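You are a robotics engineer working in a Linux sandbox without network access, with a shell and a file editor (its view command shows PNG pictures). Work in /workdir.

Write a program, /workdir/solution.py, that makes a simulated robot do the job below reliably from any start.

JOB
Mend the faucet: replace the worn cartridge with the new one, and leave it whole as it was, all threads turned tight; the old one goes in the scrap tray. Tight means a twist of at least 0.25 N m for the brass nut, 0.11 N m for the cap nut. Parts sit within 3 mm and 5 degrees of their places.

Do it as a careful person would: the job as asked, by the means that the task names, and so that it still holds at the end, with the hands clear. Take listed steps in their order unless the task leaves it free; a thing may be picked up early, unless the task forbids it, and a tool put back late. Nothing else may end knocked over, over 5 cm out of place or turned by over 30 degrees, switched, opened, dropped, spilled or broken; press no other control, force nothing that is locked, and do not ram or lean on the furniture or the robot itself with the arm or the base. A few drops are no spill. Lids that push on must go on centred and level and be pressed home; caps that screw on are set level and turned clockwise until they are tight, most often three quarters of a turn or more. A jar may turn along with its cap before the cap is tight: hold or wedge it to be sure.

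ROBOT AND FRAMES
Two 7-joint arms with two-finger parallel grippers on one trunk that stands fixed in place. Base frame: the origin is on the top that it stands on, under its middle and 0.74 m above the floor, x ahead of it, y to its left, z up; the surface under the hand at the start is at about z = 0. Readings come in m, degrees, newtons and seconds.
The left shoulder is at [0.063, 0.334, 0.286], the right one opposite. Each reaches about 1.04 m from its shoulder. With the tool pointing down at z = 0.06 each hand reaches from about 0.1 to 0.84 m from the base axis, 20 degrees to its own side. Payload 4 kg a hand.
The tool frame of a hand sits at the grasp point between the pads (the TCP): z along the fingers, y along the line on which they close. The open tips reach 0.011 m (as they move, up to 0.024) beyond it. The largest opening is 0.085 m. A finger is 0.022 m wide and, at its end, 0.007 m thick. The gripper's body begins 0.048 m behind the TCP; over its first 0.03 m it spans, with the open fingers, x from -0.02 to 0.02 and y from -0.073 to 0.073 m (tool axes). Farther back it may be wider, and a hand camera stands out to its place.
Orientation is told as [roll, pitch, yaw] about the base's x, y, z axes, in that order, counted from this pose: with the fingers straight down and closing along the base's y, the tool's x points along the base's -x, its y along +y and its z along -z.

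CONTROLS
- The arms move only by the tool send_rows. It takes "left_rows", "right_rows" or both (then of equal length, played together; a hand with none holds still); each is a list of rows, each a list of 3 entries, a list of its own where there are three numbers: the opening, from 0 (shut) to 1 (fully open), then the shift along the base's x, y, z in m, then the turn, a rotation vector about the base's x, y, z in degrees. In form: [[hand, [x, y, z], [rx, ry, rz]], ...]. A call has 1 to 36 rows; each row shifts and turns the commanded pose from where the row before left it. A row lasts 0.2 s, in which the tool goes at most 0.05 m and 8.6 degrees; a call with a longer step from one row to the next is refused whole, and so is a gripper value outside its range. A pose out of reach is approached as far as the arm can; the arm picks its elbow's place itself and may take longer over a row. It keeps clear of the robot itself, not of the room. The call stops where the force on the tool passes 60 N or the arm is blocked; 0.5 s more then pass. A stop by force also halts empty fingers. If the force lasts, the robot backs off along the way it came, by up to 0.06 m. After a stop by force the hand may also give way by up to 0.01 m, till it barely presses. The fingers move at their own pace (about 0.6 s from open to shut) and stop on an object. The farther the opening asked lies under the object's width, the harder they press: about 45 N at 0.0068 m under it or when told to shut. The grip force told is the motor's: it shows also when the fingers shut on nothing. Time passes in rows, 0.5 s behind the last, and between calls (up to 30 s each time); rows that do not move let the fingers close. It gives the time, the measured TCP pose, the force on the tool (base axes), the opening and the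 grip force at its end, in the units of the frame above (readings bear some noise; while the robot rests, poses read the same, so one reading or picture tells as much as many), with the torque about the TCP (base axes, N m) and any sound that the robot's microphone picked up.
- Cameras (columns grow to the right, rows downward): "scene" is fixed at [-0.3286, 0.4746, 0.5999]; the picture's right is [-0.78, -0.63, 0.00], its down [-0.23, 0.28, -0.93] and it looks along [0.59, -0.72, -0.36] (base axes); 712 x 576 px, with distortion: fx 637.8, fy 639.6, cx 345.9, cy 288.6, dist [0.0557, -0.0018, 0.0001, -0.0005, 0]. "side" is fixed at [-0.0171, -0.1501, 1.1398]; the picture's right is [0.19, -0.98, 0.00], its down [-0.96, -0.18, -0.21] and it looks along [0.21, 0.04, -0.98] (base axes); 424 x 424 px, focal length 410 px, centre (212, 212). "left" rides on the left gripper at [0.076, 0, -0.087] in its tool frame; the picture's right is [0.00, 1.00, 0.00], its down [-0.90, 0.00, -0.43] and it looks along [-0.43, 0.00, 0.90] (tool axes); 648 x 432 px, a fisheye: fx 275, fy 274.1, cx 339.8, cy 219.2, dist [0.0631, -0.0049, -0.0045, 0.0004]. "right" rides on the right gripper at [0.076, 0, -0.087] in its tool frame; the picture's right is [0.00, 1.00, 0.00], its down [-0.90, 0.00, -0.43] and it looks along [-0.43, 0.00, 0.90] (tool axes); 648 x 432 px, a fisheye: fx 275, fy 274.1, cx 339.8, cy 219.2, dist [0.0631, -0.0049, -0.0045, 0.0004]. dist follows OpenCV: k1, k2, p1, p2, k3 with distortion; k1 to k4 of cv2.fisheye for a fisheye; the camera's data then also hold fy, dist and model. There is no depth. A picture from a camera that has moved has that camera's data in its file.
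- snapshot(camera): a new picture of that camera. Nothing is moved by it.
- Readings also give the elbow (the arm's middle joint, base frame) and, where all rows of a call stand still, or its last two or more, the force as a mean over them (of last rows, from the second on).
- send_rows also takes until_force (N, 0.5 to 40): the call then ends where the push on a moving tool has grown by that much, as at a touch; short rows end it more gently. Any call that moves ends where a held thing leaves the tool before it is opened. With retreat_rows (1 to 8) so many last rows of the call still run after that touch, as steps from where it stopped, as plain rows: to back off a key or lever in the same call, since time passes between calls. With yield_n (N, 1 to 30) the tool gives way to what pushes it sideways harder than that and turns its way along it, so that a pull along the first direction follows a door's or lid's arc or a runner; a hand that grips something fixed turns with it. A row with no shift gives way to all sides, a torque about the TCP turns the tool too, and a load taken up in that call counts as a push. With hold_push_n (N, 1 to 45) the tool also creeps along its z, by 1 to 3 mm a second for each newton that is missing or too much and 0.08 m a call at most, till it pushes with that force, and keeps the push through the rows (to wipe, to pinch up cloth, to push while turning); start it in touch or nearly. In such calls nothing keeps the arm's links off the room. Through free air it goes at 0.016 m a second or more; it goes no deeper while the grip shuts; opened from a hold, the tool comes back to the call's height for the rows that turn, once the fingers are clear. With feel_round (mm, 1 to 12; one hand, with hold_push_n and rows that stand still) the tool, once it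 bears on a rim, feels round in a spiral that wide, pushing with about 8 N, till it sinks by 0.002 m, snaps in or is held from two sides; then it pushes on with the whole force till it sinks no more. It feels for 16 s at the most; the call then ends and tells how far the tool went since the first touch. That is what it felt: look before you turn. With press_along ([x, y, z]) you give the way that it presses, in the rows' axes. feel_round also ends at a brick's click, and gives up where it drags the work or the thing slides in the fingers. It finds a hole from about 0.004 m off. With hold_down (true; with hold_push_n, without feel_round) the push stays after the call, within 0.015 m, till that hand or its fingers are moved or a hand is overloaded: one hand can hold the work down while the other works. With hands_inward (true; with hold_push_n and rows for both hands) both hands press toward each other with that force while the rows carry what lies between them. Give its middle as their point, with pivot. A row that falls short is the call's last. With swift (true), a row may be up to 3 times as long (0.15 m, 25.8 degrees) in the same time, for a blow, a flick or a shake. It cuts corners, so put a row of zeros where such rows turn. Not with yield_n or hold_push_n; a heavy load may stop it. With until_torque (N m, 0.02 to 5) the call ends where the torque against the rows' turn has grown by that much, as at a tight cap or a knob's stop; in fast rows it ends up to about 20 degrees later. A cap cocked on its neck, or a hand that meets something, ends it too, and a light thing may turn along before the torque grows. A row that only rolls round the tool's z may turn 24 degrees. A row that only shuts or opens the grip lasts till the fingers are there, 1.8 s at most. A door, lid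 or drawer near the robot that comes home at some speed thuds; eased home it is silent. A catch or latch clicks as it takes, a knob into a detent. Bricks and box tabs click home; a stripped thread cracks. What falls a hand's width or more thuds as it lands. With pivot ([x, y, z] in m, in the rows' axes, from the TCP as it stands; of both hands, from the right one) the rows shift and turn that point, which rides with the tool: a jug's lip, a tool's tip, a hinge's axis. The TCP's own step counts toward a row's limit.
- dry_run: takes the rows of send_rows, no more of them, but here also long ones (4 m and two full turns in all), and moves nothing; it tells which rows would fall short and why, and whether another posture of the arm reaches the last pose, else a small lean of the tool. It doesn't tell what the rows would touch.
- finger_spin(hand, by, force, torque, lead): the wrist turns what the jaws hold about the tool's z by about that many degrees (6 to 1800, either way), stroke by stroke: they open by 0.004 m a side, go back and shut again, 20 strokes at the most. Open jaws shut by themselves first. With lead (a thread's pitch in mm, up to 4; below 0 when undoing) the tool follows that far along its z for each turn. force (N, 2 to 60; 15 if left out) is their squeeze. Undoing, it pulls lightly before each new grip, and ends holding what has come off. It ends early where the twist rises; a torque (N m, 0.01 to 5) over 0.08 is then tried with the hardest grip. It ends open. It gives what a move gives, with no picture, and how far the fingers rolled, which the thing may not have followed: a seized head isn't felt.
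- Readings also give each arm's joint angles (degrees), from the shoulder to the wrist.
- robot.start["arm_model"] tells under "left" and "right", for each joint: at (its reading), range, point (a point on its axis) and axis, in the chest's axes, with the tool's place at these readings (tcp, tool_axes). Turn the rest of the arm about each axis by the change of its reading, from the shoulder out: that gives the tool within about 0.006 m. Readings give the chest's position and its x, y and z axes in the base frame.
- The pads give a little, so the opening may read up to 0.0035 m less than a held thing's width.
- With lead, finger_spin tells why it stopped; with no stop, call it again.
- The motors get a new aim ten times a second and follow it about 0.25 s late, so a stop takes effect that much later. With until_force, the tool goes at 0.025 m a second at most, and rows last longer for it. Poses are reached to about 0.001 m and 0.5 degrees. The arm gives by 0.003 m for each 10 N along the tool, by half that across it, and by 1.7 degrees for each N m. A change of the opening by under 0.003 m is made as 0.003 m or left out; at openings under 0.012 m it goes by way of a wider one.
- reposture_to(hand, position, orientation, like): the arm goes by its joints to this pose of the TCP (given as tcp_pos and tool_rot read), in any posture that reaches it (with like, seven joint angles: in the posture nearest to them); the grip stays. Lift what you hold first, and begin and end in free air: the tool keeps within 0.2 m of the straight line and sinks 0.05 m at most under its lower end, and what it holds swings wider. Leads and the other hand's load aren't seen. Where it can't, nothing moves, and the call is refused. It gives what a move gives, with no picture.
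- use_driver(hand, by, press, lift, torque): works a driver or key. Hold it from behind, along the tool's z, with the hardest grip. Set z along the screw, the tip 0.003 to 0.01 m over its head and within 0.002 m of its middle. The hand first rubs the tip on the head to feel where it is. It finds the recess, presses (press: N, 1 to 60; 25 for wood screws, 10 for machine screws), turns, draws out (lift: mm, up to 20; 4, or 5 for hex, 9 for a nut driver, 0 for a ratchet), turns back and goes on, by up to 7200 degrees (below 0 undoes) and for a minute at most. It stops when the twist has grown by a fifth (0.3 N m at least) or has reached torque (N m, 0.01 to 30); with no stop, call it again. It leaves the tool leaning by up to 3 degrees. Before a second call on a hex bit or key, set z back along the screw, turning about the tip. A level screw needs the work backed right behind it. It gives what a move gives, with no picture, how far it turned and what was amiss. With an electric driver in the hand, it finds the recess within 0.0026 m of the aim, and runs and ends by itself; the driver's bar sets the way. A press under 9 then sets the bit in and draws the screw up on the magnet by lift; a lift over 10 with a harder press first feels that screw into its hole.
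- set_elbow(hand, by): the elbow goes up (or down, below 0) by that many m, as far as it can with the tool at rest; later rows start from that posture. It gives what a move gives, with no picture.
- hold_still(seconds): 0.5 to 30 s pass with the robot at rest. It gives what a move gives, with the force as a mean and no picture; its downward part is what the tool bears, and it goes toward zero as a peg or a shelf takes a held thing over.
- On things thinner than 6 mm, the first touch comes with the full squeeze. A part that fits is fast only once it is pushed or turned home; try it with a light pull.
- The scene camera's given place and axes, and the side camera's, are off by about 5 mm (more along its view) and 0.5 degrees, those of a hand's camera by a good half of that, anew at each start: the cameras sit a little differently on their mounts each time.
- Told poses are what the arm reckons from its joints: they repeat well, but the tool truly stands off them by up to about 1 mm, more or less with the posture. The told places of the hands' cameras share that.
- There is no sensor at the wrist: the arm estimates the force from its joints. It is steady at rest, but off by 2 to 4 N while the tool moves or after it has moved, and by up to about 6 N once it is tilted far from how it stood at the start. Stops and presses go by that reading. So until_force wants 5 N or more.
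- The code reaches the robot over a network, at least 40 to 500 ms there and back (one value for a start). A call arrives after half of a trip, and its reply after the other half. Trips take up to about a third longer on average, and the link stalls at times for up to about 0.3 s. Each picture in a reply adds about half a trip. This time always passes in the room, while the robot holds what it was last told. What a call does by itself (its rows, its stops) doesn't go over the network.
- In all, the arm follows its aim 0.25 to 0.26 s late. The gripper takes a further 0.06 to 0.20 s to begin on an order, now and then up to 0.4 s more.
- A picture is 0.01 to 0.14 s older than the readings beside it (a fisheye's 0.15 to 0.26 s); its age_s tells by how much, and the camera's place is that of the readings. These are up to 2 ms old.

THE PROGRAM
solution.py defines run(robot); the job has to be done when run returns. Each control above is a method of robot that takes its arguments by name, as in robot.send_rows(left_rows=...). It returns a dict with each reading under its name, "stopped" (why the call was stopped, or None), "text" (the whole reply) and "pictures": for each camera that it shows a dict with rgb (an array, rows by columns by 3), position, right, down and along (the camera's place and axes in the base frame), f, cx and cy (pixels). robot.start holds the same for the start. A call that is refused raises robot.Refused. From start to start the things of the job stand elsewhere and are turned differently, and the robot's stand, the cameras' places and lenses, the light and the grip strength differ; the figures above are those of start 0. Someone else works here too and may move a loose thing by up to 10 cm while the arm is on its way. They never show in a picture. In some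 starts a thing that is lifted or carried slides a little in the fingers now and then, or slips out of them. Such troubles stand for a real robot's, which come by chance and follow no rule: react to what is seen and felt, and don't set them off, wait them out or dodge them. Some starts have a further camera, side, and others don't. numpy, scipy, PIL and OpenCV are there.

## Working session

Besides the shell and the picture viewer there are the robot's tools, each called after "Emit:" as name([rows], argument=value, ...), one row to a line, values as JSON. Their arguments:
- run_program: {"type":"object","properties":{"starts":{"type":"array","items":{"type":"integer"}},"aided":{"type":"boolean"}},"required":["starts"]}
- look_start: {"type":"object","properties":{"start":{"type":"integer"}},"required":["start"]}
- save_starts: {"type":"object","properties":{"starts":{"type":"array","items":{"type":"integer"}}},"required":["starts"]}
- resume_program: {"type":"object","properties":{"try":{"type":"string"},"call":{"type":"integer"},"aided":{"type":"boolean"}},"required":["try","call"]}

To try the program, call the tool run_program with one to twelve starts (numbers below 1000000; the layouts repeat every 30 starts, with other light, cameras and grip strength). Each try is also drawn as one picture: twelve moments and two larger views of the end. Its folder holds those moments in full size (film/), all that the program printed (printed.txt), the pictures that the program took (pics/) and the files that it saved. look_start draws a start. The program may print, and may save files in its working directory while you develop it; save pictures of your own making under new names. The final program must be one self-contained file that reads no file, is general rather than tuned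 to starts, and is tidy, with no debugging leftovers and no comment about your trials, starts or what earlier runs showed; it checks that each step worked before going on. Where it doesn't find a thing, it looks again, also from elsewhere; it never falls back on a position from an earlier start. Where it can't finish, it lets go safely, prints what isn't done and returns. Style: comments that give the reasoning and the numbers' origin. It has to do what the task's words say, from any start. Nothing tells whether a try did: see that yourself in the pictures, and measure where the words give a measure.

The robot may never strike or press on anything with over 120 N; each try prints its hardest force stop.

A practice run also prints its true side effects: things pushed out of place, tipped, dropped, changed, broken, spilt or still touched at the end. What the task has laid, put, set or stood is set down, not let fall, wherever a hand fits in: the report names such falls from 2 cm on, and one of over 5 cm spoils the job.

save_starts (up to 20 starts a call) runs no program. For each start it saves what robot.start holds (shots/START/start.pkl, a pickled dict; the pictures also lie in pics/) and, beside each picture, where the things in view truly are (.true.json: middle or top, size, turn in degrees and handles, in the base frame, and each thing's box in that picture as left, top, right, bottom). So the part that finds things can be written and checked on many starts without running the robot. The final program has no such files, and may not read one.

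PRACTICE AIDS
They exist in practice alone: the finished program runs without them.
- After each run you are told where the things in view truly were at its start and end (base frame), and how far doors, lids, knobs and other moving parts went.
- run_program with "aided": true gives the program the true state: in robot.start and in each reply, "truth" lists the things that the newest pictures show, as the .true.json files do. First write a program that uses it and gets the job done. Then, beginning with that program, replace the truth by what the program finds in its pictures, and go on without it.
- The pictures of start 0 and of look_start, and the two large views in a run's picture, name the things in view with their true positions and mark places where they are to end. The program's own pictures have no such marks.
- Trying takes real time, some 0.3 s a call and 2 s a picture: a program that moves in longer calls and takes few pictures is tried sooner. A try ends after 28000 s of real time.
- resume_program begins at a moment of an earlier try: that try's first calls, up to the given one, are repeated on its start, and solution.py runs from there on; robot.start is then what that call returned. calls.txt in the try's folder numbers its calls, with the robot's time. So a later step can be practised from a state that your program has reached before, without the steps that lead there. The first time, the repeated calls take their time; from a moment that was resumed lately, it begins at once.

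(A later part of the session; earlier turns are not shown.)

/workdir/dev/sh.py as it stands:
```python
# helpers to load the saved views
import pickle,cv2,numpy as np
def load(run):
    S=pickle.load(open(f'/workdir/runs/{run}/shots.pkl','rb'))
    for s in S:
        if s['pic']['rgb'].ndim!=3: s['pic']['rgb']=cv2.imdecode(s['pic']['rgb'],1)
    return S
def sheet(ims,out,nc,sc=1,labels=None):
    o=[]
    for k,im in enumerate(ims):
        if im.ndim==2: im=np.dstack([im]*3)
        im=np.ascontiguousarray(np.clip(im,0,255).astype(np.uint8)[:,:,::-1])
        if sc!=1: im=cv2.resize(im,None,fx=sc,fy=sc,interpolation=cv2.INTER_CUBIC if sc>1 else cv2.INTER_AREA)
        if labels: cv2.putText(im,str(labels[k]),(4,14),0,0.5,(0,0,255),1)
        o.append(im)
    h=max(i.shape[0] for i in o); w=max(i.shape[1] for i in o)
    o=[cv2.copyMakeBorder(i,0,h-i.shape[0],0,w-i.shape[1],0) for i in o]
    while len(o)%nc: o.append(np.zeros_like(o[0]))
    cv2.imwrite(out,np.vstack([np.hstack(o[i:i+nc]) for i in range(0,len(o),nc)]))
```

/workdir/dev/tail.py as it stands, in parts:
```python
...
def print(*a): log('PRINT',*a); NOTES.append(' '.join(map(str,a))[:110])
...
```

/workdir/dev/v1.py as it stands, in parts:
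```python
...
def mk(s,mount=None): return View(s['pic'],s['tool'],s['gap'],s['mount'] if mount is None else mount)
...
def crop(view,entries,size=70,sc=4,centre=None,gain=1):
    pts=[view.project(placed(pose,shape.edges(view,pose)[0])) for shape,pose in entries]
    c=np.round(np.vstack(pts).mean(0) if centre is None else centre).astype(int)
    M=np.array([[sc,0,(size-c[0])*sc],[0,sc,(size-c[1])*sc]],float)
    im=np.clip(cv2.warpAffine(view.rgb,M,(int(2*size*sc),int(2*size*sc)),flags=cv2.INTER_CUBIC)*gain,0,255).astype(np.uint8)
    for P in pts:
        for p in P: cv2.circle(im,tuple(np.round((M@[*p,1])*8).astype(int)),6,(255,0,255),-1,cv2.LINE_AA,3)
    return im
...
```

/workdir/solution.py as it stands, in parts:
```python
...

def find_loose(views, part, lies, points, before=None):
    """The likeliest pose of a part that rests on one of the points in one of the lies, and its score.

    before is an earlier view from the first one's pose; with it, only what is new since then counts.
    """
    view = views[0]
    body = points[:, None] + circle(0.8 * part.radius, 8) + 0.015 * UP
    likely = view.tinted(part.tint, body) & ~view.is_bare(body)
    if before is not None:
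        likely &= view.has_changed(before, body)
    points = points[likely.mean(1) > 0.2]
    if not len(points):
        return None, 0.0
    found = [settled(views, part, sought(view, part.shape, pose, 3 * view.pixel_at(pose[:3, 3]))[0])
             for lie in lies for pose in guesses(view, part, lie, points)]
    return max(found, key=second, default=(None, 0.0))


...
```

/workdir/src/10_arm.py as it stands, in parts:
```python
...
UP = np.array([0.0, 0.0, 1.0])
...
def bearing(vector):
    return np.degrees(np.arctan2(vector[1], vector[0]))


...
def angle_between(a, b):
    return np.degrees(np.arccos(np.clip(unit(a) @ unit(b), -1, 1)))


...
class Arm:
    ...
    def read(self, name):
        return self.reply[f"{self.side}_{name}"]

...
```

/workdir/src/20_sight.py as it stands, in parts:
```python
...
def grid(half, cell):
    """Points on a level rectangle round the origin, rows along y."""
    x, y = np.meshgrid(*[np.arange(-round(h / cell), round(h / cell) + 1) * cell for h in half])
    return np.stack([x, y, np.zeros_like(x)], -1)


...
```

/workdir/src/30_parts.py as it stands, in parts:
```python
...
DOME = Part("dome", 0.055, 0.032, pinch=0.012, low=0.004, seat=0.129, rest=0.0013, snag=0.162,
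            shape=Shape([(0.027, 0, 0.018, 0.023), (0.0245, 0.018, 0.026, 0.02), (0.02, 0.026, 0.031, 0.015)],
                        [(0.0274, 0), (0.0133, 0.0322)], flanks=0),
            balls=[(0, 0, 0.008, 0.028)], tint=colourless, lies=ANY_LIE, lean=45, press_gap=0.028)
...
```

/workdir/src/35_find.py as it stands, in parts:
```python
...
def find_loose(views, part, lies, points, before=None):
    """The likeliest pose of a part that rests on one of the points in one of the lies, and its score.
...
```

```bash
cd /workdir; cp bak/solution_016.py solution.py; F='s/ F \[[^]]*\] Tz [-0-9.]* / /; s/find_loose//; s/ z \[.*views/ views/; s/  */ /g'; echo == 12; grep -v SHOT runs/022_start12/log.txt | grep -B4 -A4 "short" | head -14 | sed -e "$F" | cut -c1-260; echo == 3; grep -v SHOT runs/022_start3/log.txt | grep -B22 -A1 "shut to 12" | grep -v "^ *t .*op 0.085" | sed -e "$F" | cut -c1-170; awk '/shut to 12/{f=1} f&&/find_loose|plan_turn|DROP/' runs/022_start3/log.txt | sed -e "$F" | cut -c1-150 | head -30;  echo == 5; grep -v SHOT runs/022_start5/log.txt | grep -B12 -A1 "shut to 25" | grep -v "^ *t .*op 0.085" | sed -e "$F" | cut -c1-170
```

```text
== 12
CARRY
 t 205.6 [509.2, -4.7, 245.1] e [-0.1, -0.2, 0.1] [0.0, -3.2, -75.1] op 0.0399 g 45.8 j [34, 37, -6, 65, 7, 79, 64] 
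 t 206.8 [480.2, 18.2, 244.9] e [-0.3, 0.1, -0.1] [0.3, 7.9, -75.0] op 0.0399 g 46.2 j [29, 33, -11, 74, -1, 70, 67] 
 find_in_hand lever d [-0.4, 0.0, 1.0] [0.3, -3.5, -1.7] share 0.56 [480.1, 18.8, 217.1] yaw 106.7 tilt 3.6 TRUE [0.468, 0.056] yaw -72.0 tilt 2 z [0.215, 0.245] (0.3s)
t 209.8 [480.2, 17.1, 112.5] e [-0.4, -0.5, 23.4] [-40.9, 11.9, -76.2] op 0.0399 g 45.9 j [24, 78, -35, 22, 8, 117, 67] the pose is out of reach right hand out of reach, approached as far as the arm can: row 7 (row 7: joint 6 at its end (1 is at the shoulder);
LET_GO
 CARRY
 t 210.9 [481.0, 16.8, 130.3] e [0.8, -0.3, -114.7] [-40.0, 12.1, -76.5] op 0.0399 g 46.2 j [25, 75, -20, 24, -5, 117, 70] the pose is out of reach right hand out of reach, approached as far as the arm can: row 1 (row 1: joint 6 at its end (1 is at the shoulde
Traceback (most recent call last):
 File "solution.py", line 1778, in _run
 goal=job.carry(job.spots(part)); arm.move(at_height(goal,rng.uniform(0.08,0.12))@frame(rotation=turned([rng.choice([-50,50]),0,0] if part is LEVER else [0,-50,0])))
 ~~~~~~~~^^^^^^^^^^^^^^^^^^^^^^^^^^^^^^^^^^^^^^^^^^^^^^^^^^^^^^^^^^^^^^^^^^^^^^^^^^^^^^^^^^^^^^^^^^^^^^^^^^^^^^^^^^^^^^^^^^^^^^^^^^^
== 3
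 lever [486.7, -248.8, 20.0] yaw -88.8 tilt 90.0 share 0.57 TRUE [0.385, -0.398] yaw 172.0 tilt 90 views 1 lies 5 pts 19847 (10.4s)
 EXAMINE lever
 lever [436.8, -253.2, 24.0] yaw -85.5 tilt 90.0 share 0.52 TRUE [0.385, -0.398] yaw 172.0 tilt 90 views 2 lies 5 pts 361 (3.3s)
TAKE lever
 TURN_OVER lever
 plan_turn lever cost 0.425 tilts -54 51 end [301.3, 220.0, 17.3] yaw -15.0 tilt 60.0 (1.0s)
 t 291.8 [451.0, -268.3, 360.0] e [-0.1, 0.4, 0.0] [0.1, 0.3, -139.1] op 0.046 g 0.2 j [7, 11, -2, 84, 0, 84, 32] 
 t 296.2 [450.5, -267.0, 360.0] e [-0.5, -0.0, 0.0] [-0.3, 0.1, 94.5] op 0.046 g 0.1 j [19, 11, 13, 85, -2, 84, -92] 
 t 298.9 [451.5, -267.4, 359.7] e [0.5, -0.4, -0.3] [0.2, -53.8, 94.3] op 0.046 g 0.2 j [-12, 23, 18, 92, -49, 101, -49] 
 t 300.7 [450.9, -266.6, 244.7] e [-0.1, 0.4, -0.3] [0.1, -54.1, 94.5] op 0.046 g 0.0 j [-13, 32, 17, 102, -50, 89, -34] 
 t 303.1 [451.3, -267.0, 85.0] e [0.3, -0.0, 0.2] [0.1, -54.1, 94.4] op 0.046 g 0.0 j [-15, 51, 15, 106, -57, 76, -16] 
 CLOSE_ON lever
 t 306.5 [451.2, -267.3, 35.0] e [0.2, -0.3, 0.2] [0.1, -54.1, 94.4] op 0.046 g 0.0 j [-16, 58, 13, 105, -59, 73, -12] 
 t 308.2 [451.1, -267.3, 35.2] e [0.1, -0.3, 0.4] [0.1, -54.1, 94.4] op 0.012 g 0.1 j [-16, 57, 13, 105, -59, 73, -12] 
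PRINT lever: the fingers shut to 12 mm, not on it
LET_GO
 lever [347.1, -394.8, 3.8] yaw -9.7 tilt 11.0 share 0.49 TRUE [0.385, -0.398] yaw 172.0 tilt 90 views 1 lies 5 pts 18709 (7.3s)
 lever [345.4, -405.1, 20.0] yaw -8.2 tilt 90.0 share 0.66 TRUE [0.385, -0.398] yaw 172.0 tilt 90 views 2 lies 5 pts 961 (4.8s)
 plan_turn lever cost 1.000 (0.0s)
DROP dome
 dome [414.4, -526.4, 32.2] yaw -180.0 tilt 180.0 share 0.74 TRUE [0.414, -0.527] yaw -68.0 tilt 180 views 1 lies 3 pts 19593 (0.9s)
 dome [414.3, -526.6, 32.2] yaw -180.0 tilt 180.0 share 0.77 TRUE [0.414, -0.527] yaw -68.0 tilt 180 views 2 lies 3 pts 841 (0.7s)
 plan_turn dome cost 0.187 tilts -54 36 end [299.0, 220.0, 27.4] yaw -0.0 tilt 90.0 (3.7s)
 dome [297.6, 221.1, 27.4] yaw -94.8 tilt 90.0 share 0.48 TRUE [0.299, 0.236] yaw -180.0 tilt 90 views 2 lies 3 pts 2025 (0.7s)
 dome [302.3, 218.9, 27.4] yaw -92.5 tilt 90.0 share 0.59 TRUE [0.299, 0.236] yaw -180.0 tilt 90 views 1 lies 3 pts 18909 (0.8s)
 dome [298.7, 219.0, 27.4] yaw -86.8 tilt 90.0 share 0.42 TRUE [0.299, 0.236] yaw -180.0 tilt 90 views 2 lies 3 pts 729 (0.5s)
 dome [295.4, 238.3, 0.0] yaw -0.0 tilt 0.0 share 0.52 TRUE [0.299, 0.236] yaw -180.0 tilt 90 views 1 lies 3 pts 18849 (0.4s)
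 dome [302.1, 218.0, 27.4] yaw -94.0 tilt 90.0 share 0.41 TRUE [0.299, 0.236] yaw -180.0 tilt 90 views 2 lies 3 pts 841 (0.8s)
 dome [414.4, -222.7, 31.4] yaw 95.9 tilt 90.0 share 0.56 TRUE [0.299, 0.236] yaw -180.0 tilt 90 views 1 lies 3 pts 18413 (0.7s)
 dome [404.7, -227.0, 27.4] yaw -78.0 tilt 90.0 share 0.25 TRUE [0.299, 0.236] yaw -180.0 tilt 90 views 2 lies 3 pts 729 (0.7s)
 dome [377.4, -225.5, 31.4] yaw 95.8 tilt 90.0 share 0.60 TRUE [0.299, 0.236] yaw -180.0 tilt 90 views 1 lies 3 pts 18355 (0.8s)
 dome [349.7, -260.4, 31.4] yaw -178.5 tilt 90.0 share 0.18 TRUE [0.299, 0.236] yaw -180.0 tilt 90 views 2 lies 3 pts 729 (0.6s)
 dome [225.8, -210.1, 57.4] yaw -72.0 tilt 90.0 share 0.58 TRUE [0.299, 0.236] yaw -180.0 tilt 90 views 1 lies 3 pts 32598 (1.2s)
 dome [212.5, -219.9, 57.4] yaw -90.2 tilt 90.0 share 0.33 TRUE [0.299, 0.236] yaw -180.0 tilt 90 views 2 lies 3 pts 441 (0.6s)
 dome [216.5, -98.8, 57.4] yaw 9.3 tilt 90.0 share 0.55 TRUE [0.299, 0.236] yaw -180.0 tilt 90 views 1 lies 3 pts 32521 (1.1s)
 dome [223.5, -71.3, 57.4] yaw 0.1 tilt 90.0 share 0.37 TRUE [0.299, 0.236] yaw -180.0 tilt 90 views 2 lies 3 pts 437 (0.5s)
 dome [287.4, 202.8, 32.2] yaw 180.0 tilt 180.0 share 0.48 TRUE [0.299, 0.236] yaw -180.0 tilt 90 views 1 lies 3 pts 32523 (1.0s)
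 dome [298.4, 218.7, 27.4] yaw -87.1 tilt 90.0 share 0.46 TRUE [0.299, 0.236] yaw -180.0 tilt 90 views 2 lies 3 pts 841 (0.6s)
 dome [208.2, -136.6, 30.0] yaw 0.0 tilt 0.0 share 0.39 TRUE [0.299, 0.236] yaw -180.0 tilt 90 views 1 lies 3 pts 32448 (1.0s)
 dome [394.7, -226.7, 27.4] yaw -91.4 tilt 90.0 share 0.59 TRUE [0.299, 0.236] yaw -180.0 tilt 90 views 1 lies 3 pts 33092 (1.1s)
 dome [385.7, -230.4, 27.4] yaw -87.2 tilt 90.0 share 0.27 TRUE [0.299, 0.236] yaw -180.0 tilt 90 views 2 lies 3 pts 729 (0.6s)
 dome [285.4, -141.4, 57.4] yaw -16.1 tilt 90.0 share 0.60 TRUE [0.299, 0.236] yaw -180.0 tilt 90 views 1 lies 3 pts 33049 (0.8s)
 dome [303.8, -129.0, 57.4] yaw -0.5 tilt 90.0 share 0.30 TRUE [0.299, 0.236] yaw -180.0 tilt 90 views 2 lies 3 pts 441 (0.7s)
 dome [369.7, -197.9, 27.4] yaw 92.4 tilt 90.0 share 0.62 TRUE [0.299, 0.236] yaw -180.0 tilt 90 views 1 lies 3 pts 20685 (0.9s)
 dome [379.4, -228.7, 27.4] yaw -86.3 tilt 90.0 share 0.29 TRUE [0.299, 0.236] yaw -180.0 tilt 90 views 2 lies 3 pts 729 (0.5s)
 dome [325.1, 212.5, 27.4] yaw -10.6 tilt 90.0 share 0.58 TRUE [0.299, 0.236] yaw -180.0 tilt 90 views 1 lies 3 pts 20643 (0.6s)
== 5
 lever [555.8, -337.6, 26.1] yaw 61.9 tilt 180.0 share 0.58 TRUE [0.573, -0.304] yaw -118.0 tilt 180 views 2 lies 5 pts 361 (2.2s)
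TAKE lever
 TURN_OVER lever
 plan_turn lever cost 0.677 tilts -6 -6 end [450.0, -0.0, 26.6] yaw -90.0 tilt 180.0 (0.7s)
 t 376.7 [529.9, -351.5, 245.2] e [-0.0, -0.3, 0.2] [0.0, -0.2, -150.8] op 0.0587 g 0.2 j [2, 25, 6, 86, -3, 69, 34] 
 t 378.3 [529.7, -352.0, 360.3] e [-0.2, -0.8, 0.3] [0.1, -0.1, -150.8] op 0.0587 g 0.2 j [1, 22, 6, 70, -2, 89, 34] 
 t 382.7 [555.5, -339.3, 359.3] e [0.4, -0.5, -0.7] [0.1, -5.9, 62.0] op 0.0587 g 0.2 j [16, 25, 36, 68, -20, 90, -101] 
 t 384.1 [555.1, -339.2, 244.4] e [-0.0, -0.4, -0.6] [0.2, -5.9, 62.1] op 0.0587 g 0.0 j [18, 29, 36, 85, -24, 71, -96] 
 t 386.3 [555.2, -339.0, 75.8] e [0.1, -0.2, 0.3] [0.1, -5.9, 62.0] op 0.0587 g 0.1 j [14, 41, 29, 98, -34, 48, -86] 
 CLOSE_ON lever
 t 389.3 [555.0, -339.3, 26.1] e [-0.1, -0.5, 0.6] [0.1, -5.9, 62.1] op 0.0587 g 0.0 j [12, 46, 26, 100, -38, 41, -82] 
 t 390.6 [555.1, -339.2, 26.2] e [-0.0, -0.4, 0.7] [0.1, -5.9, 62.1] op 0.0249 g 0.0 j [12, 46, 26, 100, -38, 41, -82] 
PRINT lever: the fingers shut to 25 mm, not on it
LET_GO
```

```bash
cd /workdir; awk '/SHOT/{k=$2} /find_loose dome/ && /views 2/ && /tilt 90 z/ {print k,$3,$4,$5,$7,$9,$11}' runs/022_start3/log.txt | head -4; cat > dev/t_d3.py <<'E'
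exec(open('/workdir/dev/v1.py').read())
S=load('022_start3'); ims=[]; lab=[]
ks=[int(a) for a in sys.argv[1:]]
for k in ks:
    V=[mk(S[k-1]),mk(S[k])]; P=np.array([0.299,0.228,0])+grid((0.03,0.03),0.002).reshape(-1,3)
    p,sc=find_loose(V,DOME,DOME.lies,P); print(k,p[:3,3],bearing(p[:,2]),angle_between(p[:3,2],UP),sc)
    for v in V: ims.append(crop(v,[(DOME.shape,p)],size=50,sc=3.3)); lab.append(k)
sheet(ims,'/workdir/tmp/a.png',4,1,lab)
E
python dev/t_d3.py $(awk '/SHOT/{k=$2} /find_loose dome \[(29|30)/ && /views 2/ && /tilt 90 z/ {print k}' runs/022_start3/log.txt | head -2)
```

```text
28 [297.6, 221.1, 27.4] -94.8 90.0 0.48
31 [298.7, 219.0, 27.4] -86.8 90.0 0.42
33 [302.1, 218.0, 27.4] -94.0 90.0 0.41
36 [404.7, -227.0, 27.4] -78.0 90.0 0.25
28 [0.3  0.22 0.03] 88.86766231106351 89.99999999999999 0.438778104239778
31 [0.3  0.22 0.03] 88.27795135010969 89.99999999999999 0.48735305595446876
```

View /workdir/tmp/a.png

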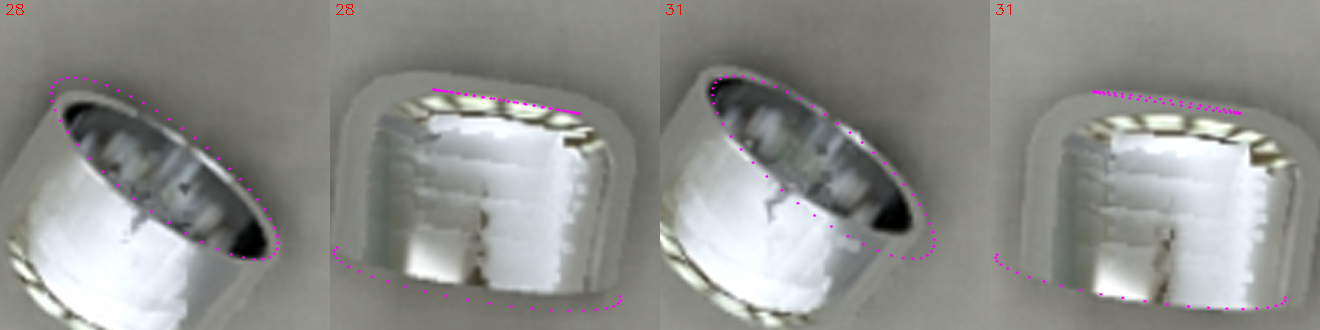

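```bash
cd /workdir; ls; ls src dev bak; wc -l src/*.py; cat dev/build.sh; cat dev/tail.py
```

```text
__pycache__
bak
dev
pics
runs
shots
solution.py
src
start0
tmp
bak:
solution_016.py
src_014
src_018
src_021

dev:
build.sh
drop.py
drop2.py
drop3.py
drop4.py
e1.py
e10.py
e11.py
e2.py
e3.py
e4.py
e5.py
e6.py
e7.py
e8.py
e9.py
fake.py
ih.py
job0.py
lib0.py
mont.py
pr.sh
sh.py
shapes.py
short.sh
stat.py
t_cal.py
t_cal2.py
t_d2.py
t_d3.py
t_diff.py
t_dome.py
t_fake.py
t_geo.py
t_geo2.py
t_geo3.py
t_hand.py
t_ih2.py
t_ih3.py
t_inhand.py
t_lev.py
t_lie.py
t_lie2.py
t_lie3.py
t_lie4.py
t_map.py
t_map2.py
t_neg.py
t_noise.py
t_pad.py
t_part.py
t_reg.py
t_self.py
t_slab.py
t_srch.py
t_survey.py
t_tilt.py
t_turn.py
t_turn2.py
tail.py
v0.py
v1.py
v2.py

src:
00_head.py
10_arm.py
20_sight.py
30_parts.py
35_find.py
40_bench.py
50_job.py
   22 src/00_head.py
  291 src/10_arm.py
  282 src/20_sight.py
  131 src/30_parts.py
  205 src/35_find.py
  151 src/40_bench.py
  608 src/50_job.py
 1690 total
cd /workdir; cat src/*.py $1 > solution.py; python -m py_compile solution.py && wc -l solution.py


# ======== debug tail ========
import pickle, time, traceback, builtins, os
LOG=open('log.txt','w'); SHOTS=[]; TRUTH={}; NOTES=[]; DEPTH=[0]; CUR=[None]
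TN={CAP:'cap nut',LEVER:'faucet lever',DOME:'trim dome',NUT:'brass nut',WORN:'worn cartridge',NEW:'new cartridge'}
def log(*a): builtins.print(' '*DEPTH[0]+' '.join(map(str,a)),file=LOG,flush=True)
def print(*a): log('PRINT',*a); NOTES.append(' '.join(map(str,a))[:110])
def mm(v): return np.round(np.asarray(v)*1000,1).tolist()
def tr(r):
    for t in r.get('truth') or []: TRUTH[t['name']]=t
def tstr(part):
    t=TRUTH.get(TN[part]); return '' if not t else 'TRUE %s yaw %s tilt %s z %s'%(t['centre'][:2],t['yaw'],t['tilt'],t['foot_top_z'])
def pstr(p): return None if p is None else '%s yaw %.1f tilt %.1f'%(mm(p[:3,3]),bearing(p[:,0]),angle_between(p[:3,2],UP))
_n=Arm._note; WALL=[time.time(),2700]
def _note(s,r):
    if time.time()-WALL[0]>WALL[1]: raise RuntimeError('wall guard')
    h=s.side; e=(np.array(r[h+'_tcp_pos'])-s.aim[:3,3]); tr(r)
    st=(r['stopped'] or '').replace('the force on the tool changed by as much as was asked','TOUCH').split('; the commanded')[0].replace('stopped in row ','r').replace(' (right hand)','')
    log('t',r['t'],mm(r[h+'_tcp_pos']),'e',mm(e),r[h+'_tool_rot'],'F',r[h+'_wrist_force'],'Tz',r[h+'_torque'][2],'op',r[h+'_opening'],'g',r[h+'_grasp_force'],'j',np.round(r[h+'_joint angles']).astype(int).tolist(),st,*[l for l in r['text'].splitlines() if 'heard' in l or 'short' in l])
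    return _n(s,r)
Arm._note=_note
_snap=None
_look=Eye.look
def look(s):
    v=_look(s); p=v.lens
    SHOTS.append(dict(pic=dict(p,rgb=cv2.imencode('.png',p['rgb'])[1]),tool=v.tool,gap=v.gap,mount=v.mount,truth=list(TRUTH.values()),part=CUR[0] and CUR[0].name,t=s.arm.reply['t']))
    log('SHOT',len(SHOTS)-1); return v
Eye.look=look
def wrap(owner,name,after=None):
    f=owner[name] if isinstance(owner,dict) else getattr(owner,name)
    def g(*a,**k):
        parts=[x for x in a if isinstance(x,Part)]
        if parts: CUR[0]=parts[0]
        if not after: log(name.upper(),*[p.name for p in parts])
        DEPTH[0]+=1; t0=time.time()
        try: r=f(*a,**k)
        finally: DEPTH[0]-=1
        if after: log(name,*after(r,*a),'(%.1fs)'%(time.time()-t0))
        return r
    if isinstance(owner,dict): owner[name]=g
    else: setattr(owner,name,g)
for n in 'survey search take take_off unscrew screw_on carry put_down set_on press_home remove scrap fit let_go close_on examine turn_over'.split(): wrap(Job,n)
wrap(Arm,'feel')
G=globals()
wrap(G,'find_faucet',lambda r,*a:(pstr(r[0]),'score %.2f'%r[1],tstr(CAP)))
wrap(G,'calibrate',lambda r,*a:(pstr(r),tstr(CAP)))
wrap(G,'find_tray',lambda r,*a:(pstr(r),[TRUTH.get('scrap tray',{}).get(k) for k in ('centre','yaw')]))
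wrap(G,'find_blue',lambda r,*a:(pstr(r),tstr(NEW)))
wrap(G,'find_on_faucet',lambda r,v,p,*a:(p.name,pstr(r[0]),'share %.2f'%r[1],tstr(p)))
wrap(G,'find_in_hand',lambda r,v,p,h:(p.name,'d',mm(placed(r[0],p.pinch*UP)-placed(h,p.pinch*UP)),np.round(turn_between(h,r[0]),1).tolist(),'share %.2f'%r[1],pstr(v.tool@r[0]),tstr(p)))
wrap(G,'find_loose',lambda r,v,p,l,pts,*b:(p.name,pstr(r[0]),'share %.2f'%r[1],tstr(p),'views %d lies %d pts %d'%(len(v),len(l),len(pts))))
_pt=Job.plan_turn
def plan_turn(s,p,pl,look_ahead=True):
    t0=time.time(); r=_pt(s,p,pl,look_ahead)
    if look_ahead: log('plan_turn',p.name,'cost %.3f'%r[0],*(() if r[1] is None else ('tilts %.0f %.0f'%tuple(angle_between(q[:3,2],-UP)*np.sign(q[2,0]) for q in r[1:]),'end',pstr(r[2]@np.linalg.inv(r[1])@pl))),'(%.1fs)'%(time.time()-t0))
    return r
Job.plan_turn=plan_turn
wrap(Job,'plan',lambda r,s,p,*a:(p.name,'tilt %.0f roll %.0f'%(angle_between(r[0][:3,2],-UP),s.arm.roll_of(r[0]))))
JOBS=[]; _init=Job.__init__
def init(s,robot): _init(s,robot); JOBS.append(s)
Job.__init__=init
class Spy:
    def __init__(s,r): s._r=r
    def __getattr__(s,n): return getattr(s._r,n)
    def snapshot(s,**k):
        r=s._r.snapshot(**k); tr(r); return r
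_run=run
def run(robot):
    t0=WALL[0]=time.time(); tr(robot.start)
    try: _run(Spy(robot))
    except Exception as e: log(traceback.format_exc()); NOTES.append('CRASH '+repr(e))
    j=JOBS[0]; pickle.dump(SHOTS,open('shots.pkl','wb'))
    if j.bench: cv2.imwrite('map.png',np.clip(j.bench.to_strange*2000+60*(j.bench.to_strange>0),0,255).astype(np.uint8))
    for p in TN: log('END',p.name,tstr(p))
    builtins.print('t=%.0f wall=%.0f'%(j.arm.reply['t'],time.time()-t0),' | '.join(NOTES))
```

```bash
cd /workdir; cat src/00_head.py src/10_arm.py
```

```text
"""Replaces the faucet's worn cartridge.

The right arm does the work and sees with its own camera. It finds the faucet,
the new cartridge and the tray, and learns on the faucet how that camera sits.
Cap nut, lever, dome and brass nut come off and are laid on free spots of the
bench; the worn cartridge goes in the tray; the new one and the four parts go
on in the reverse order. A loose part is looked for anew before each grip and
measured in the fingers before it is fitted, so one that was moved, slid or
dropped is simply fetched from where it is.
"""
import copy
import functools
from dataclasses import dataclass
from operator import itemgetter

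import cv2
import numpy as np
from scipy import ndimage
from scipy.optimize import least_squares
from scipy.spatial.transform import Rotation

first, second = itemgetter(0), itemgetter(1)

# ---------------------------------------------------------------------------
# Poses (4 x 4 matrices; metres and degrees)
# ---------------------------------------------------------------------------

UP = np.array([0.0, 0.0, 1.0])
FINGERS_DOWN = np.diag([-1.0, 1.0, -1.0])  # the tool's axes at orientation [0, 0, 0]


def turned(vector):
    return Rotation.from_rotvec(vector, degrees=True).as_matrix()


def frame(position=(0, 0, 0), rotation=np.eye(3)):
    pose = np.eye(4)
    pose[:3, :3], pose[:3, 3] = rotation, position
    return pose


def tool_pose(position, yaw, tilt=0.0):
    """Tilt turns the hand about its closing line; above 0 it raises the camera."""
    return frame(position, turned(yaw * UP) @ turned([0, tilt, 0]) @ FINGERS_DOWN)


def shifted(pose, shift):
    return frame(pose[:3, 3] + shift, pose[:3, :3])


def at_height(pose, z):
    return shifted(pose, (z - pose[2, 3]) * UP)


def spun(pose, angle, centre):
    """The pose turned about the vertical through centre."""
    centre = np.array([centre[0], centre[1], 0.0])
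    rotation = turned(angle * UP)
    return frame(centre - rotation @ centre, rotation) @ pose


def placed(pose, points):
    return np.asarray(points) @ pose[:3, :3].T + pose[:3, 3]


def turn_between(start, end):
    """The rotation vector that takes one pose's axes to the other's."""
    return Rotation.from_matrix(end[:3, :3] @ start[:3, :3].T).as_rotvec(degrees=True)


def level_distance(a, b):
    return np.linalg.norm(a[:2, 3] - b[:2, 3])


def bearing(vector):
    return np.degrees(np.arctan2(vector[1], vector[0]))


def wrapped(angle):
    return (angle + 180.0) % 360.0 - 180.0


def unit(vectors):
    return vectors / np.linalg.norm(vectors, axis=-1, keepdims=True)


def angle_between(a, b):
    return np.degrees(np.arccos(np.clip(unit(a) @ unit(b), -1, 1)))


# ---------------------------------------------------------------------------
# One arm
# ---------------------------------------------------------------------------

WIDEST = 0.085


class Trouble(Exception):
    """A step did not work."""


class Lost(Trouble):
    """A part is not where it should be."""


class Gone(Trouble):
    """A part can't be found, or there is no room for the hand at it; to try again is of no use."""


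def tip_reach(gap):
    """How far the fingertips stand beyond the TCP.

    They swing on 57 mm links, from 11 mm when open to 24 mm when shut.
    """
    return 0.011 + 0.942 * (np.sqrt(0.05715 ** 2 - (gap / 2 - 0.005) ** 2) - 0.0431)


def pinching(point, room, width, yaw, tilt):
    """The tool's pose with its pads round a point, and the fingers' lowest corners by room below that."""
    rotation = tool_pose(0, yaw, tilt)[:3, :3]
    beyond = (room - 0.011 * abs(np.sin(np.radians(tilt)))) / np.cos(np.radians(tilt))  # a finger is 22 mm wide
    return frame(point - rotation[:, 2] * (tip_reach(width) - beyond), rotation)


class Arm:
    """Moves one arm and keeps track of the pose that it was last told to take."""

    # A row's limits, with a little in hand. Rolls keep to them too: the arm
    # swings its elbow to help with a faster one, which costs accuracy.
    STEP, TURN = 0.045, 8.3

    def __init__(self, robot, side):
        self.robot, self.side = robot, side
        self.reply = robot.start
        model = robot.start["arm_model"][side]
        points = np.array(model["point"]) + robot.start["chest position"]
        self.shoulder = np.array([points[0, 0], points[0, 1], points[1, 2]])
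        self.upper_arm = np.linalg.norm(points[3] - points[1])
        self.forearm = np.linalg.norm(points[5] - points[3])
        self.hand = np.linalg.norm(np.subtract(model["tcp"], model["point"][5]))
        self.limits = np.array(model["range"])
        self.mirror = np.sign(model["axis"][0][2])  # the arms count joints 1 and 7 in opposite senses
        self.aim = self.pose
        self.gap = WIDEST
        self.holding = None  # the width of what the fingers should have between them
        self.sounds = []

    def read(self, name):
        return self.reply[f"{self.side}_{name}"]

    @property
    def pose(self):
        rotation = Rotation.from_euler("xyz", self.read("tool_rot"), degrees=True).as_matrix()
        return frame(self.read("tcp_pos"), rotation @ FINGERS_DOWN)

    @property
    def push(self):
        """The upward force on the tool."""
        return self.read("wrist_force")[2]

    # The arm works with its elbow up. A pose is then best told by its distance
    # and bearing from the shoulder, its height, the wrist's roll and the lean
    # of the tool: paths that are straight in these keep off the arm's own
    # column and never wind the wrist beyond its range.

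    def _polar(self, pose):
        offset = pose[:3, 3] - self.shoulder
        x, y, z, w = Rotation.from_matrix(pose[:3, :3] @ FINGERS_DOWN).as_quat()
        yaw = 2 * np.degrees(np.arctan2(z, w))
        lean = Rotation.from_matrix(turned(-yaw * UP) @ pose[:3, :3] @ FINGERS_DOWN).as_rotvec(degrees=True)
        roll = wrapped(yaw - bearing(offset) + 180)
        return np.array([np.hypot(*offset[:2]), bearing(offset), pose[2, 3], roll, lean[0], lean[1]])

    def _unpolar(self, polar):
        distance, direction, z, roll, lean_x, lean_y = polar
        position = self.shoulder + turned(direction * UP)[:, 0] * distance
        rotation = turned((roll + direction - 180) * UP) @ turned([lean_x, lean_y, 0]) @ FINGERS_DOWN
        return frame([position[0], position[1], z], rotation)

    def roll_of(self, pose):
        """The wrist's roll: 0 with the camera on the far side from the shoulder."""
        return self._polar(pose)[3]

    def rolled(self, position, roll):
        """The fingers-down pose at a position with that roll."""
        return tool_pose(position, roll + bearing(np.subtract(position, self.shoulder)) - 180)

    def path(self, start, goal, step=STEP):
        """The poses, a row apart, that lead from start to goal."""
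        a, b = self._polar(start), self._polar(goal)
        count = 1
        while True:
            poses = [self._unpolar(a + (b - a) * k / count) for k in range(1, count + 1)]
            excess = max(max(np.linalg.norm((q - p)[:3, 3]) / step, np.linalg.norm(turn_between(p, q)) / self.TURN)
                         for p, q in zip([start] + poses, poses))
            if excess <= 1:
                return poses
            count = max(count + 1, int(count * excess))

    def posture(self, pose):
        """The elbow-up joint angles for a pose and the forearm's two ends, or None where the arm can't take it."""
        wrist = pose[:3, 3] - self.hand * pose[:3, 2] - self.shoulder
        span, out = np.linalg.norm(wrist), np.hypot(*wrist[:2])
        a, b = self.upper_arm, self.forearm
        elbow = np.degrees(np.arccos(np.clip((span ** 2 - a * a - b * b) / (2 * a * b), -1, 1)))
        inner = np.degrees(np.arccos(np.clip((span ** 2 + a * a - b * b) / (2 * a * span), -1, 1)))
        shoulder = angle_between(wrist, UP) - inner
        forearm = turned(bearing(wrist) * UP) @ turned([0, shoulder + elbow, 0])
        hand = forearm.T @ pose[:3, :3]
        bend = angle_between(hand[:, 2], UP)
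        twist, roll = bearing(hand[:, 2]), wrapped(bearing(hand[2] * [-1, 1, 0]) - 180)
        joints = np.array([self.mirror * bearing(wrist), shoulder, 0, elbow,
                           -self.mirror * twist, bend, -self.mirror * roll])
        spare = np.minimum(joints - self.limits[:, 0], self.limits[:, 1] - joints)
        # Near the first joint's axis and with elbow or wrist straight, small moves take large swings.
        if out < 0.13 or elbow < 25 or bend < 10 or (spare < [30, 5, 0, 0.3, 60, 5, 20]).any():
            return None
        return joints, self.shoulder + [wrist - b * forearm[:, 2], wrist]

    def _note(self, reply):
        self.reply = reply
        self.sounds += [line for line in reply["text"].splitlines() if line.startswith("heard")]
        stopped = reply["stopped"]
        if stopped and "on the row's line" in stopped:
            self.aim = at_height(self.aim, self.pose[2, 3])
        elif stopped:
            self.aim = self.pose
        if self.holding and (self.read("opening") < self.holding - 0.004 or "left the tool" in (stopped or "")):
            self.holding = None
            raise Lost("it slipped out of the fingers")
        return stopped

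    def _play(self, poses, **options):
        """Sends a row for each pose; returns why it stopped early, or None."""
        for batch in (poses[k:k + 36] for k in range(0, len(poses), 36)):
            rows = [[self.gap / WIDEST, (q - p)[:3, 3].tolist(), turn_between(p, q).tolist()]
                    for p, q in zip([self.aim] + batch, batch)]
            reply = self.robot.send_rows(**{f"{self.side}_rows": rows}, **options)
            self.aim = batch[-1]
            if "short by" in reply["text"] and not reply["stopped"]:
                reply = dict(reply, stopped="the pose is out of reach")
            stopped = self._note(reply)
            if stopped:
                return stopped
        return None

    def _go(self, goal, step, **options):
        for _ in range(3):
            # A still row lets the arm settle. A part that was let go a moment ago can be reported as lost.
            stopped = self._play(self.path(self.aim, goal, step) + [goal], **options)
            if "left the tool" not in (stopped or ""):
                break
        return stopped

    def move(self, goal, step=STEP):
        """Goes through free air."""
        stopped = self._go(goal, step)
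        if stopped:
            raise Trouble(f"the {self.side} arm was stopped: {stopped}")
        # Rows are relative, so the aim could drift from the robot's. Misses
        # of 0.5 mm are mere friction and count little; larger ones count in full.
        miss, turn = (self.pose - self.aim)[:3, 3], turn_between(self.aim, self.pose)
        self.aim = frame(self.aim[:3, 3] + miss ** 3 / (miss ** 2 + 0.0012 ** 2),
                         turned(turn ** 3 / (turn ** 2 + 0.7 ** 2)) @ self.aim[:3, :3])

    def rise(self, z, step=STEP):
        if self.aim[2, 3] < z - 0.005:
            self.move(at_height(self.aim, z), step)

    def nudge(self, rise):
        """One small step up or down, in touch with something."""
        self._play([shifted(self.aim, rise * UP)])

    def lower(self, goal, force=7.0, step=0.003):
        """Sinks slowly toward the goal; tells whether it touched something on the way."""
        return bool(self._go(goal, step, until_force=force))

    def feel(self, force=10.0):
        """Bears on a rim, feels round for the hole and goes down in it."""
        self._play([self.aim] * 2, hold_push_n=force, feel_round=4, press_along=(-UP).tolist())
        self.aim = self.pose

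    def twist(self, angle, centre, rise=0.0):
        """Turns the hand about the vertical through centre, rising as it goes."""
        count = int(np.ceil(abs(angle) / self.TURN))
        stopped = self._play([shifted(spun(self.aim, angle * k / count, centre), rise * k / count * UP)
                              for k in range(1, count + 1)])
        if stopped:
            raise Trouble(f"the turn was stopped: {stopped}")

    def set_gap(self, gap):
        self.gap, self.holding = float(np.clip(gap, 0, WIDEST)), None
        self._play([self.aim])

    def grip(self, width, squeeze=0.014):
        """Shuts on something of that width, which has to be there."""
        self.set_gap(width - squeeze)
        if abs(self.read("opening") - width) > 0.0035 or self.read("grasp_force") < 10:
            raise Lost(f"the fingers shut to {self.read('opening') * 1000:.0f} mm, not on it")
        self.holding = self.read("opening")

    def unfold(self, goal):
        """Goes to the goal in the elbow-up posture, whatever the posture was."""
        orientation = Rotation.from_matrix(goal[:3, :3] @ FINGERS_DOWN).as_euler("xyz", degrees=True)
        reply = self.robot.reposture_to(hand=self.side, position=goal[:3, 3].tolist(),
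                                        orientation=orientation.tolist(), like=self.posture(goal)[0].tolist())
        self.aim = goal
        self._note(reply)

    def keep_elbow_up(self):
        """Brings back an elbow that has wandered sideways; the third joint's angle shows that."""
        if abs(self.read("joint angles")[2]) > 35:
            self._note(self.robot.set_elbow(hand=self.side, by=0.3))
```

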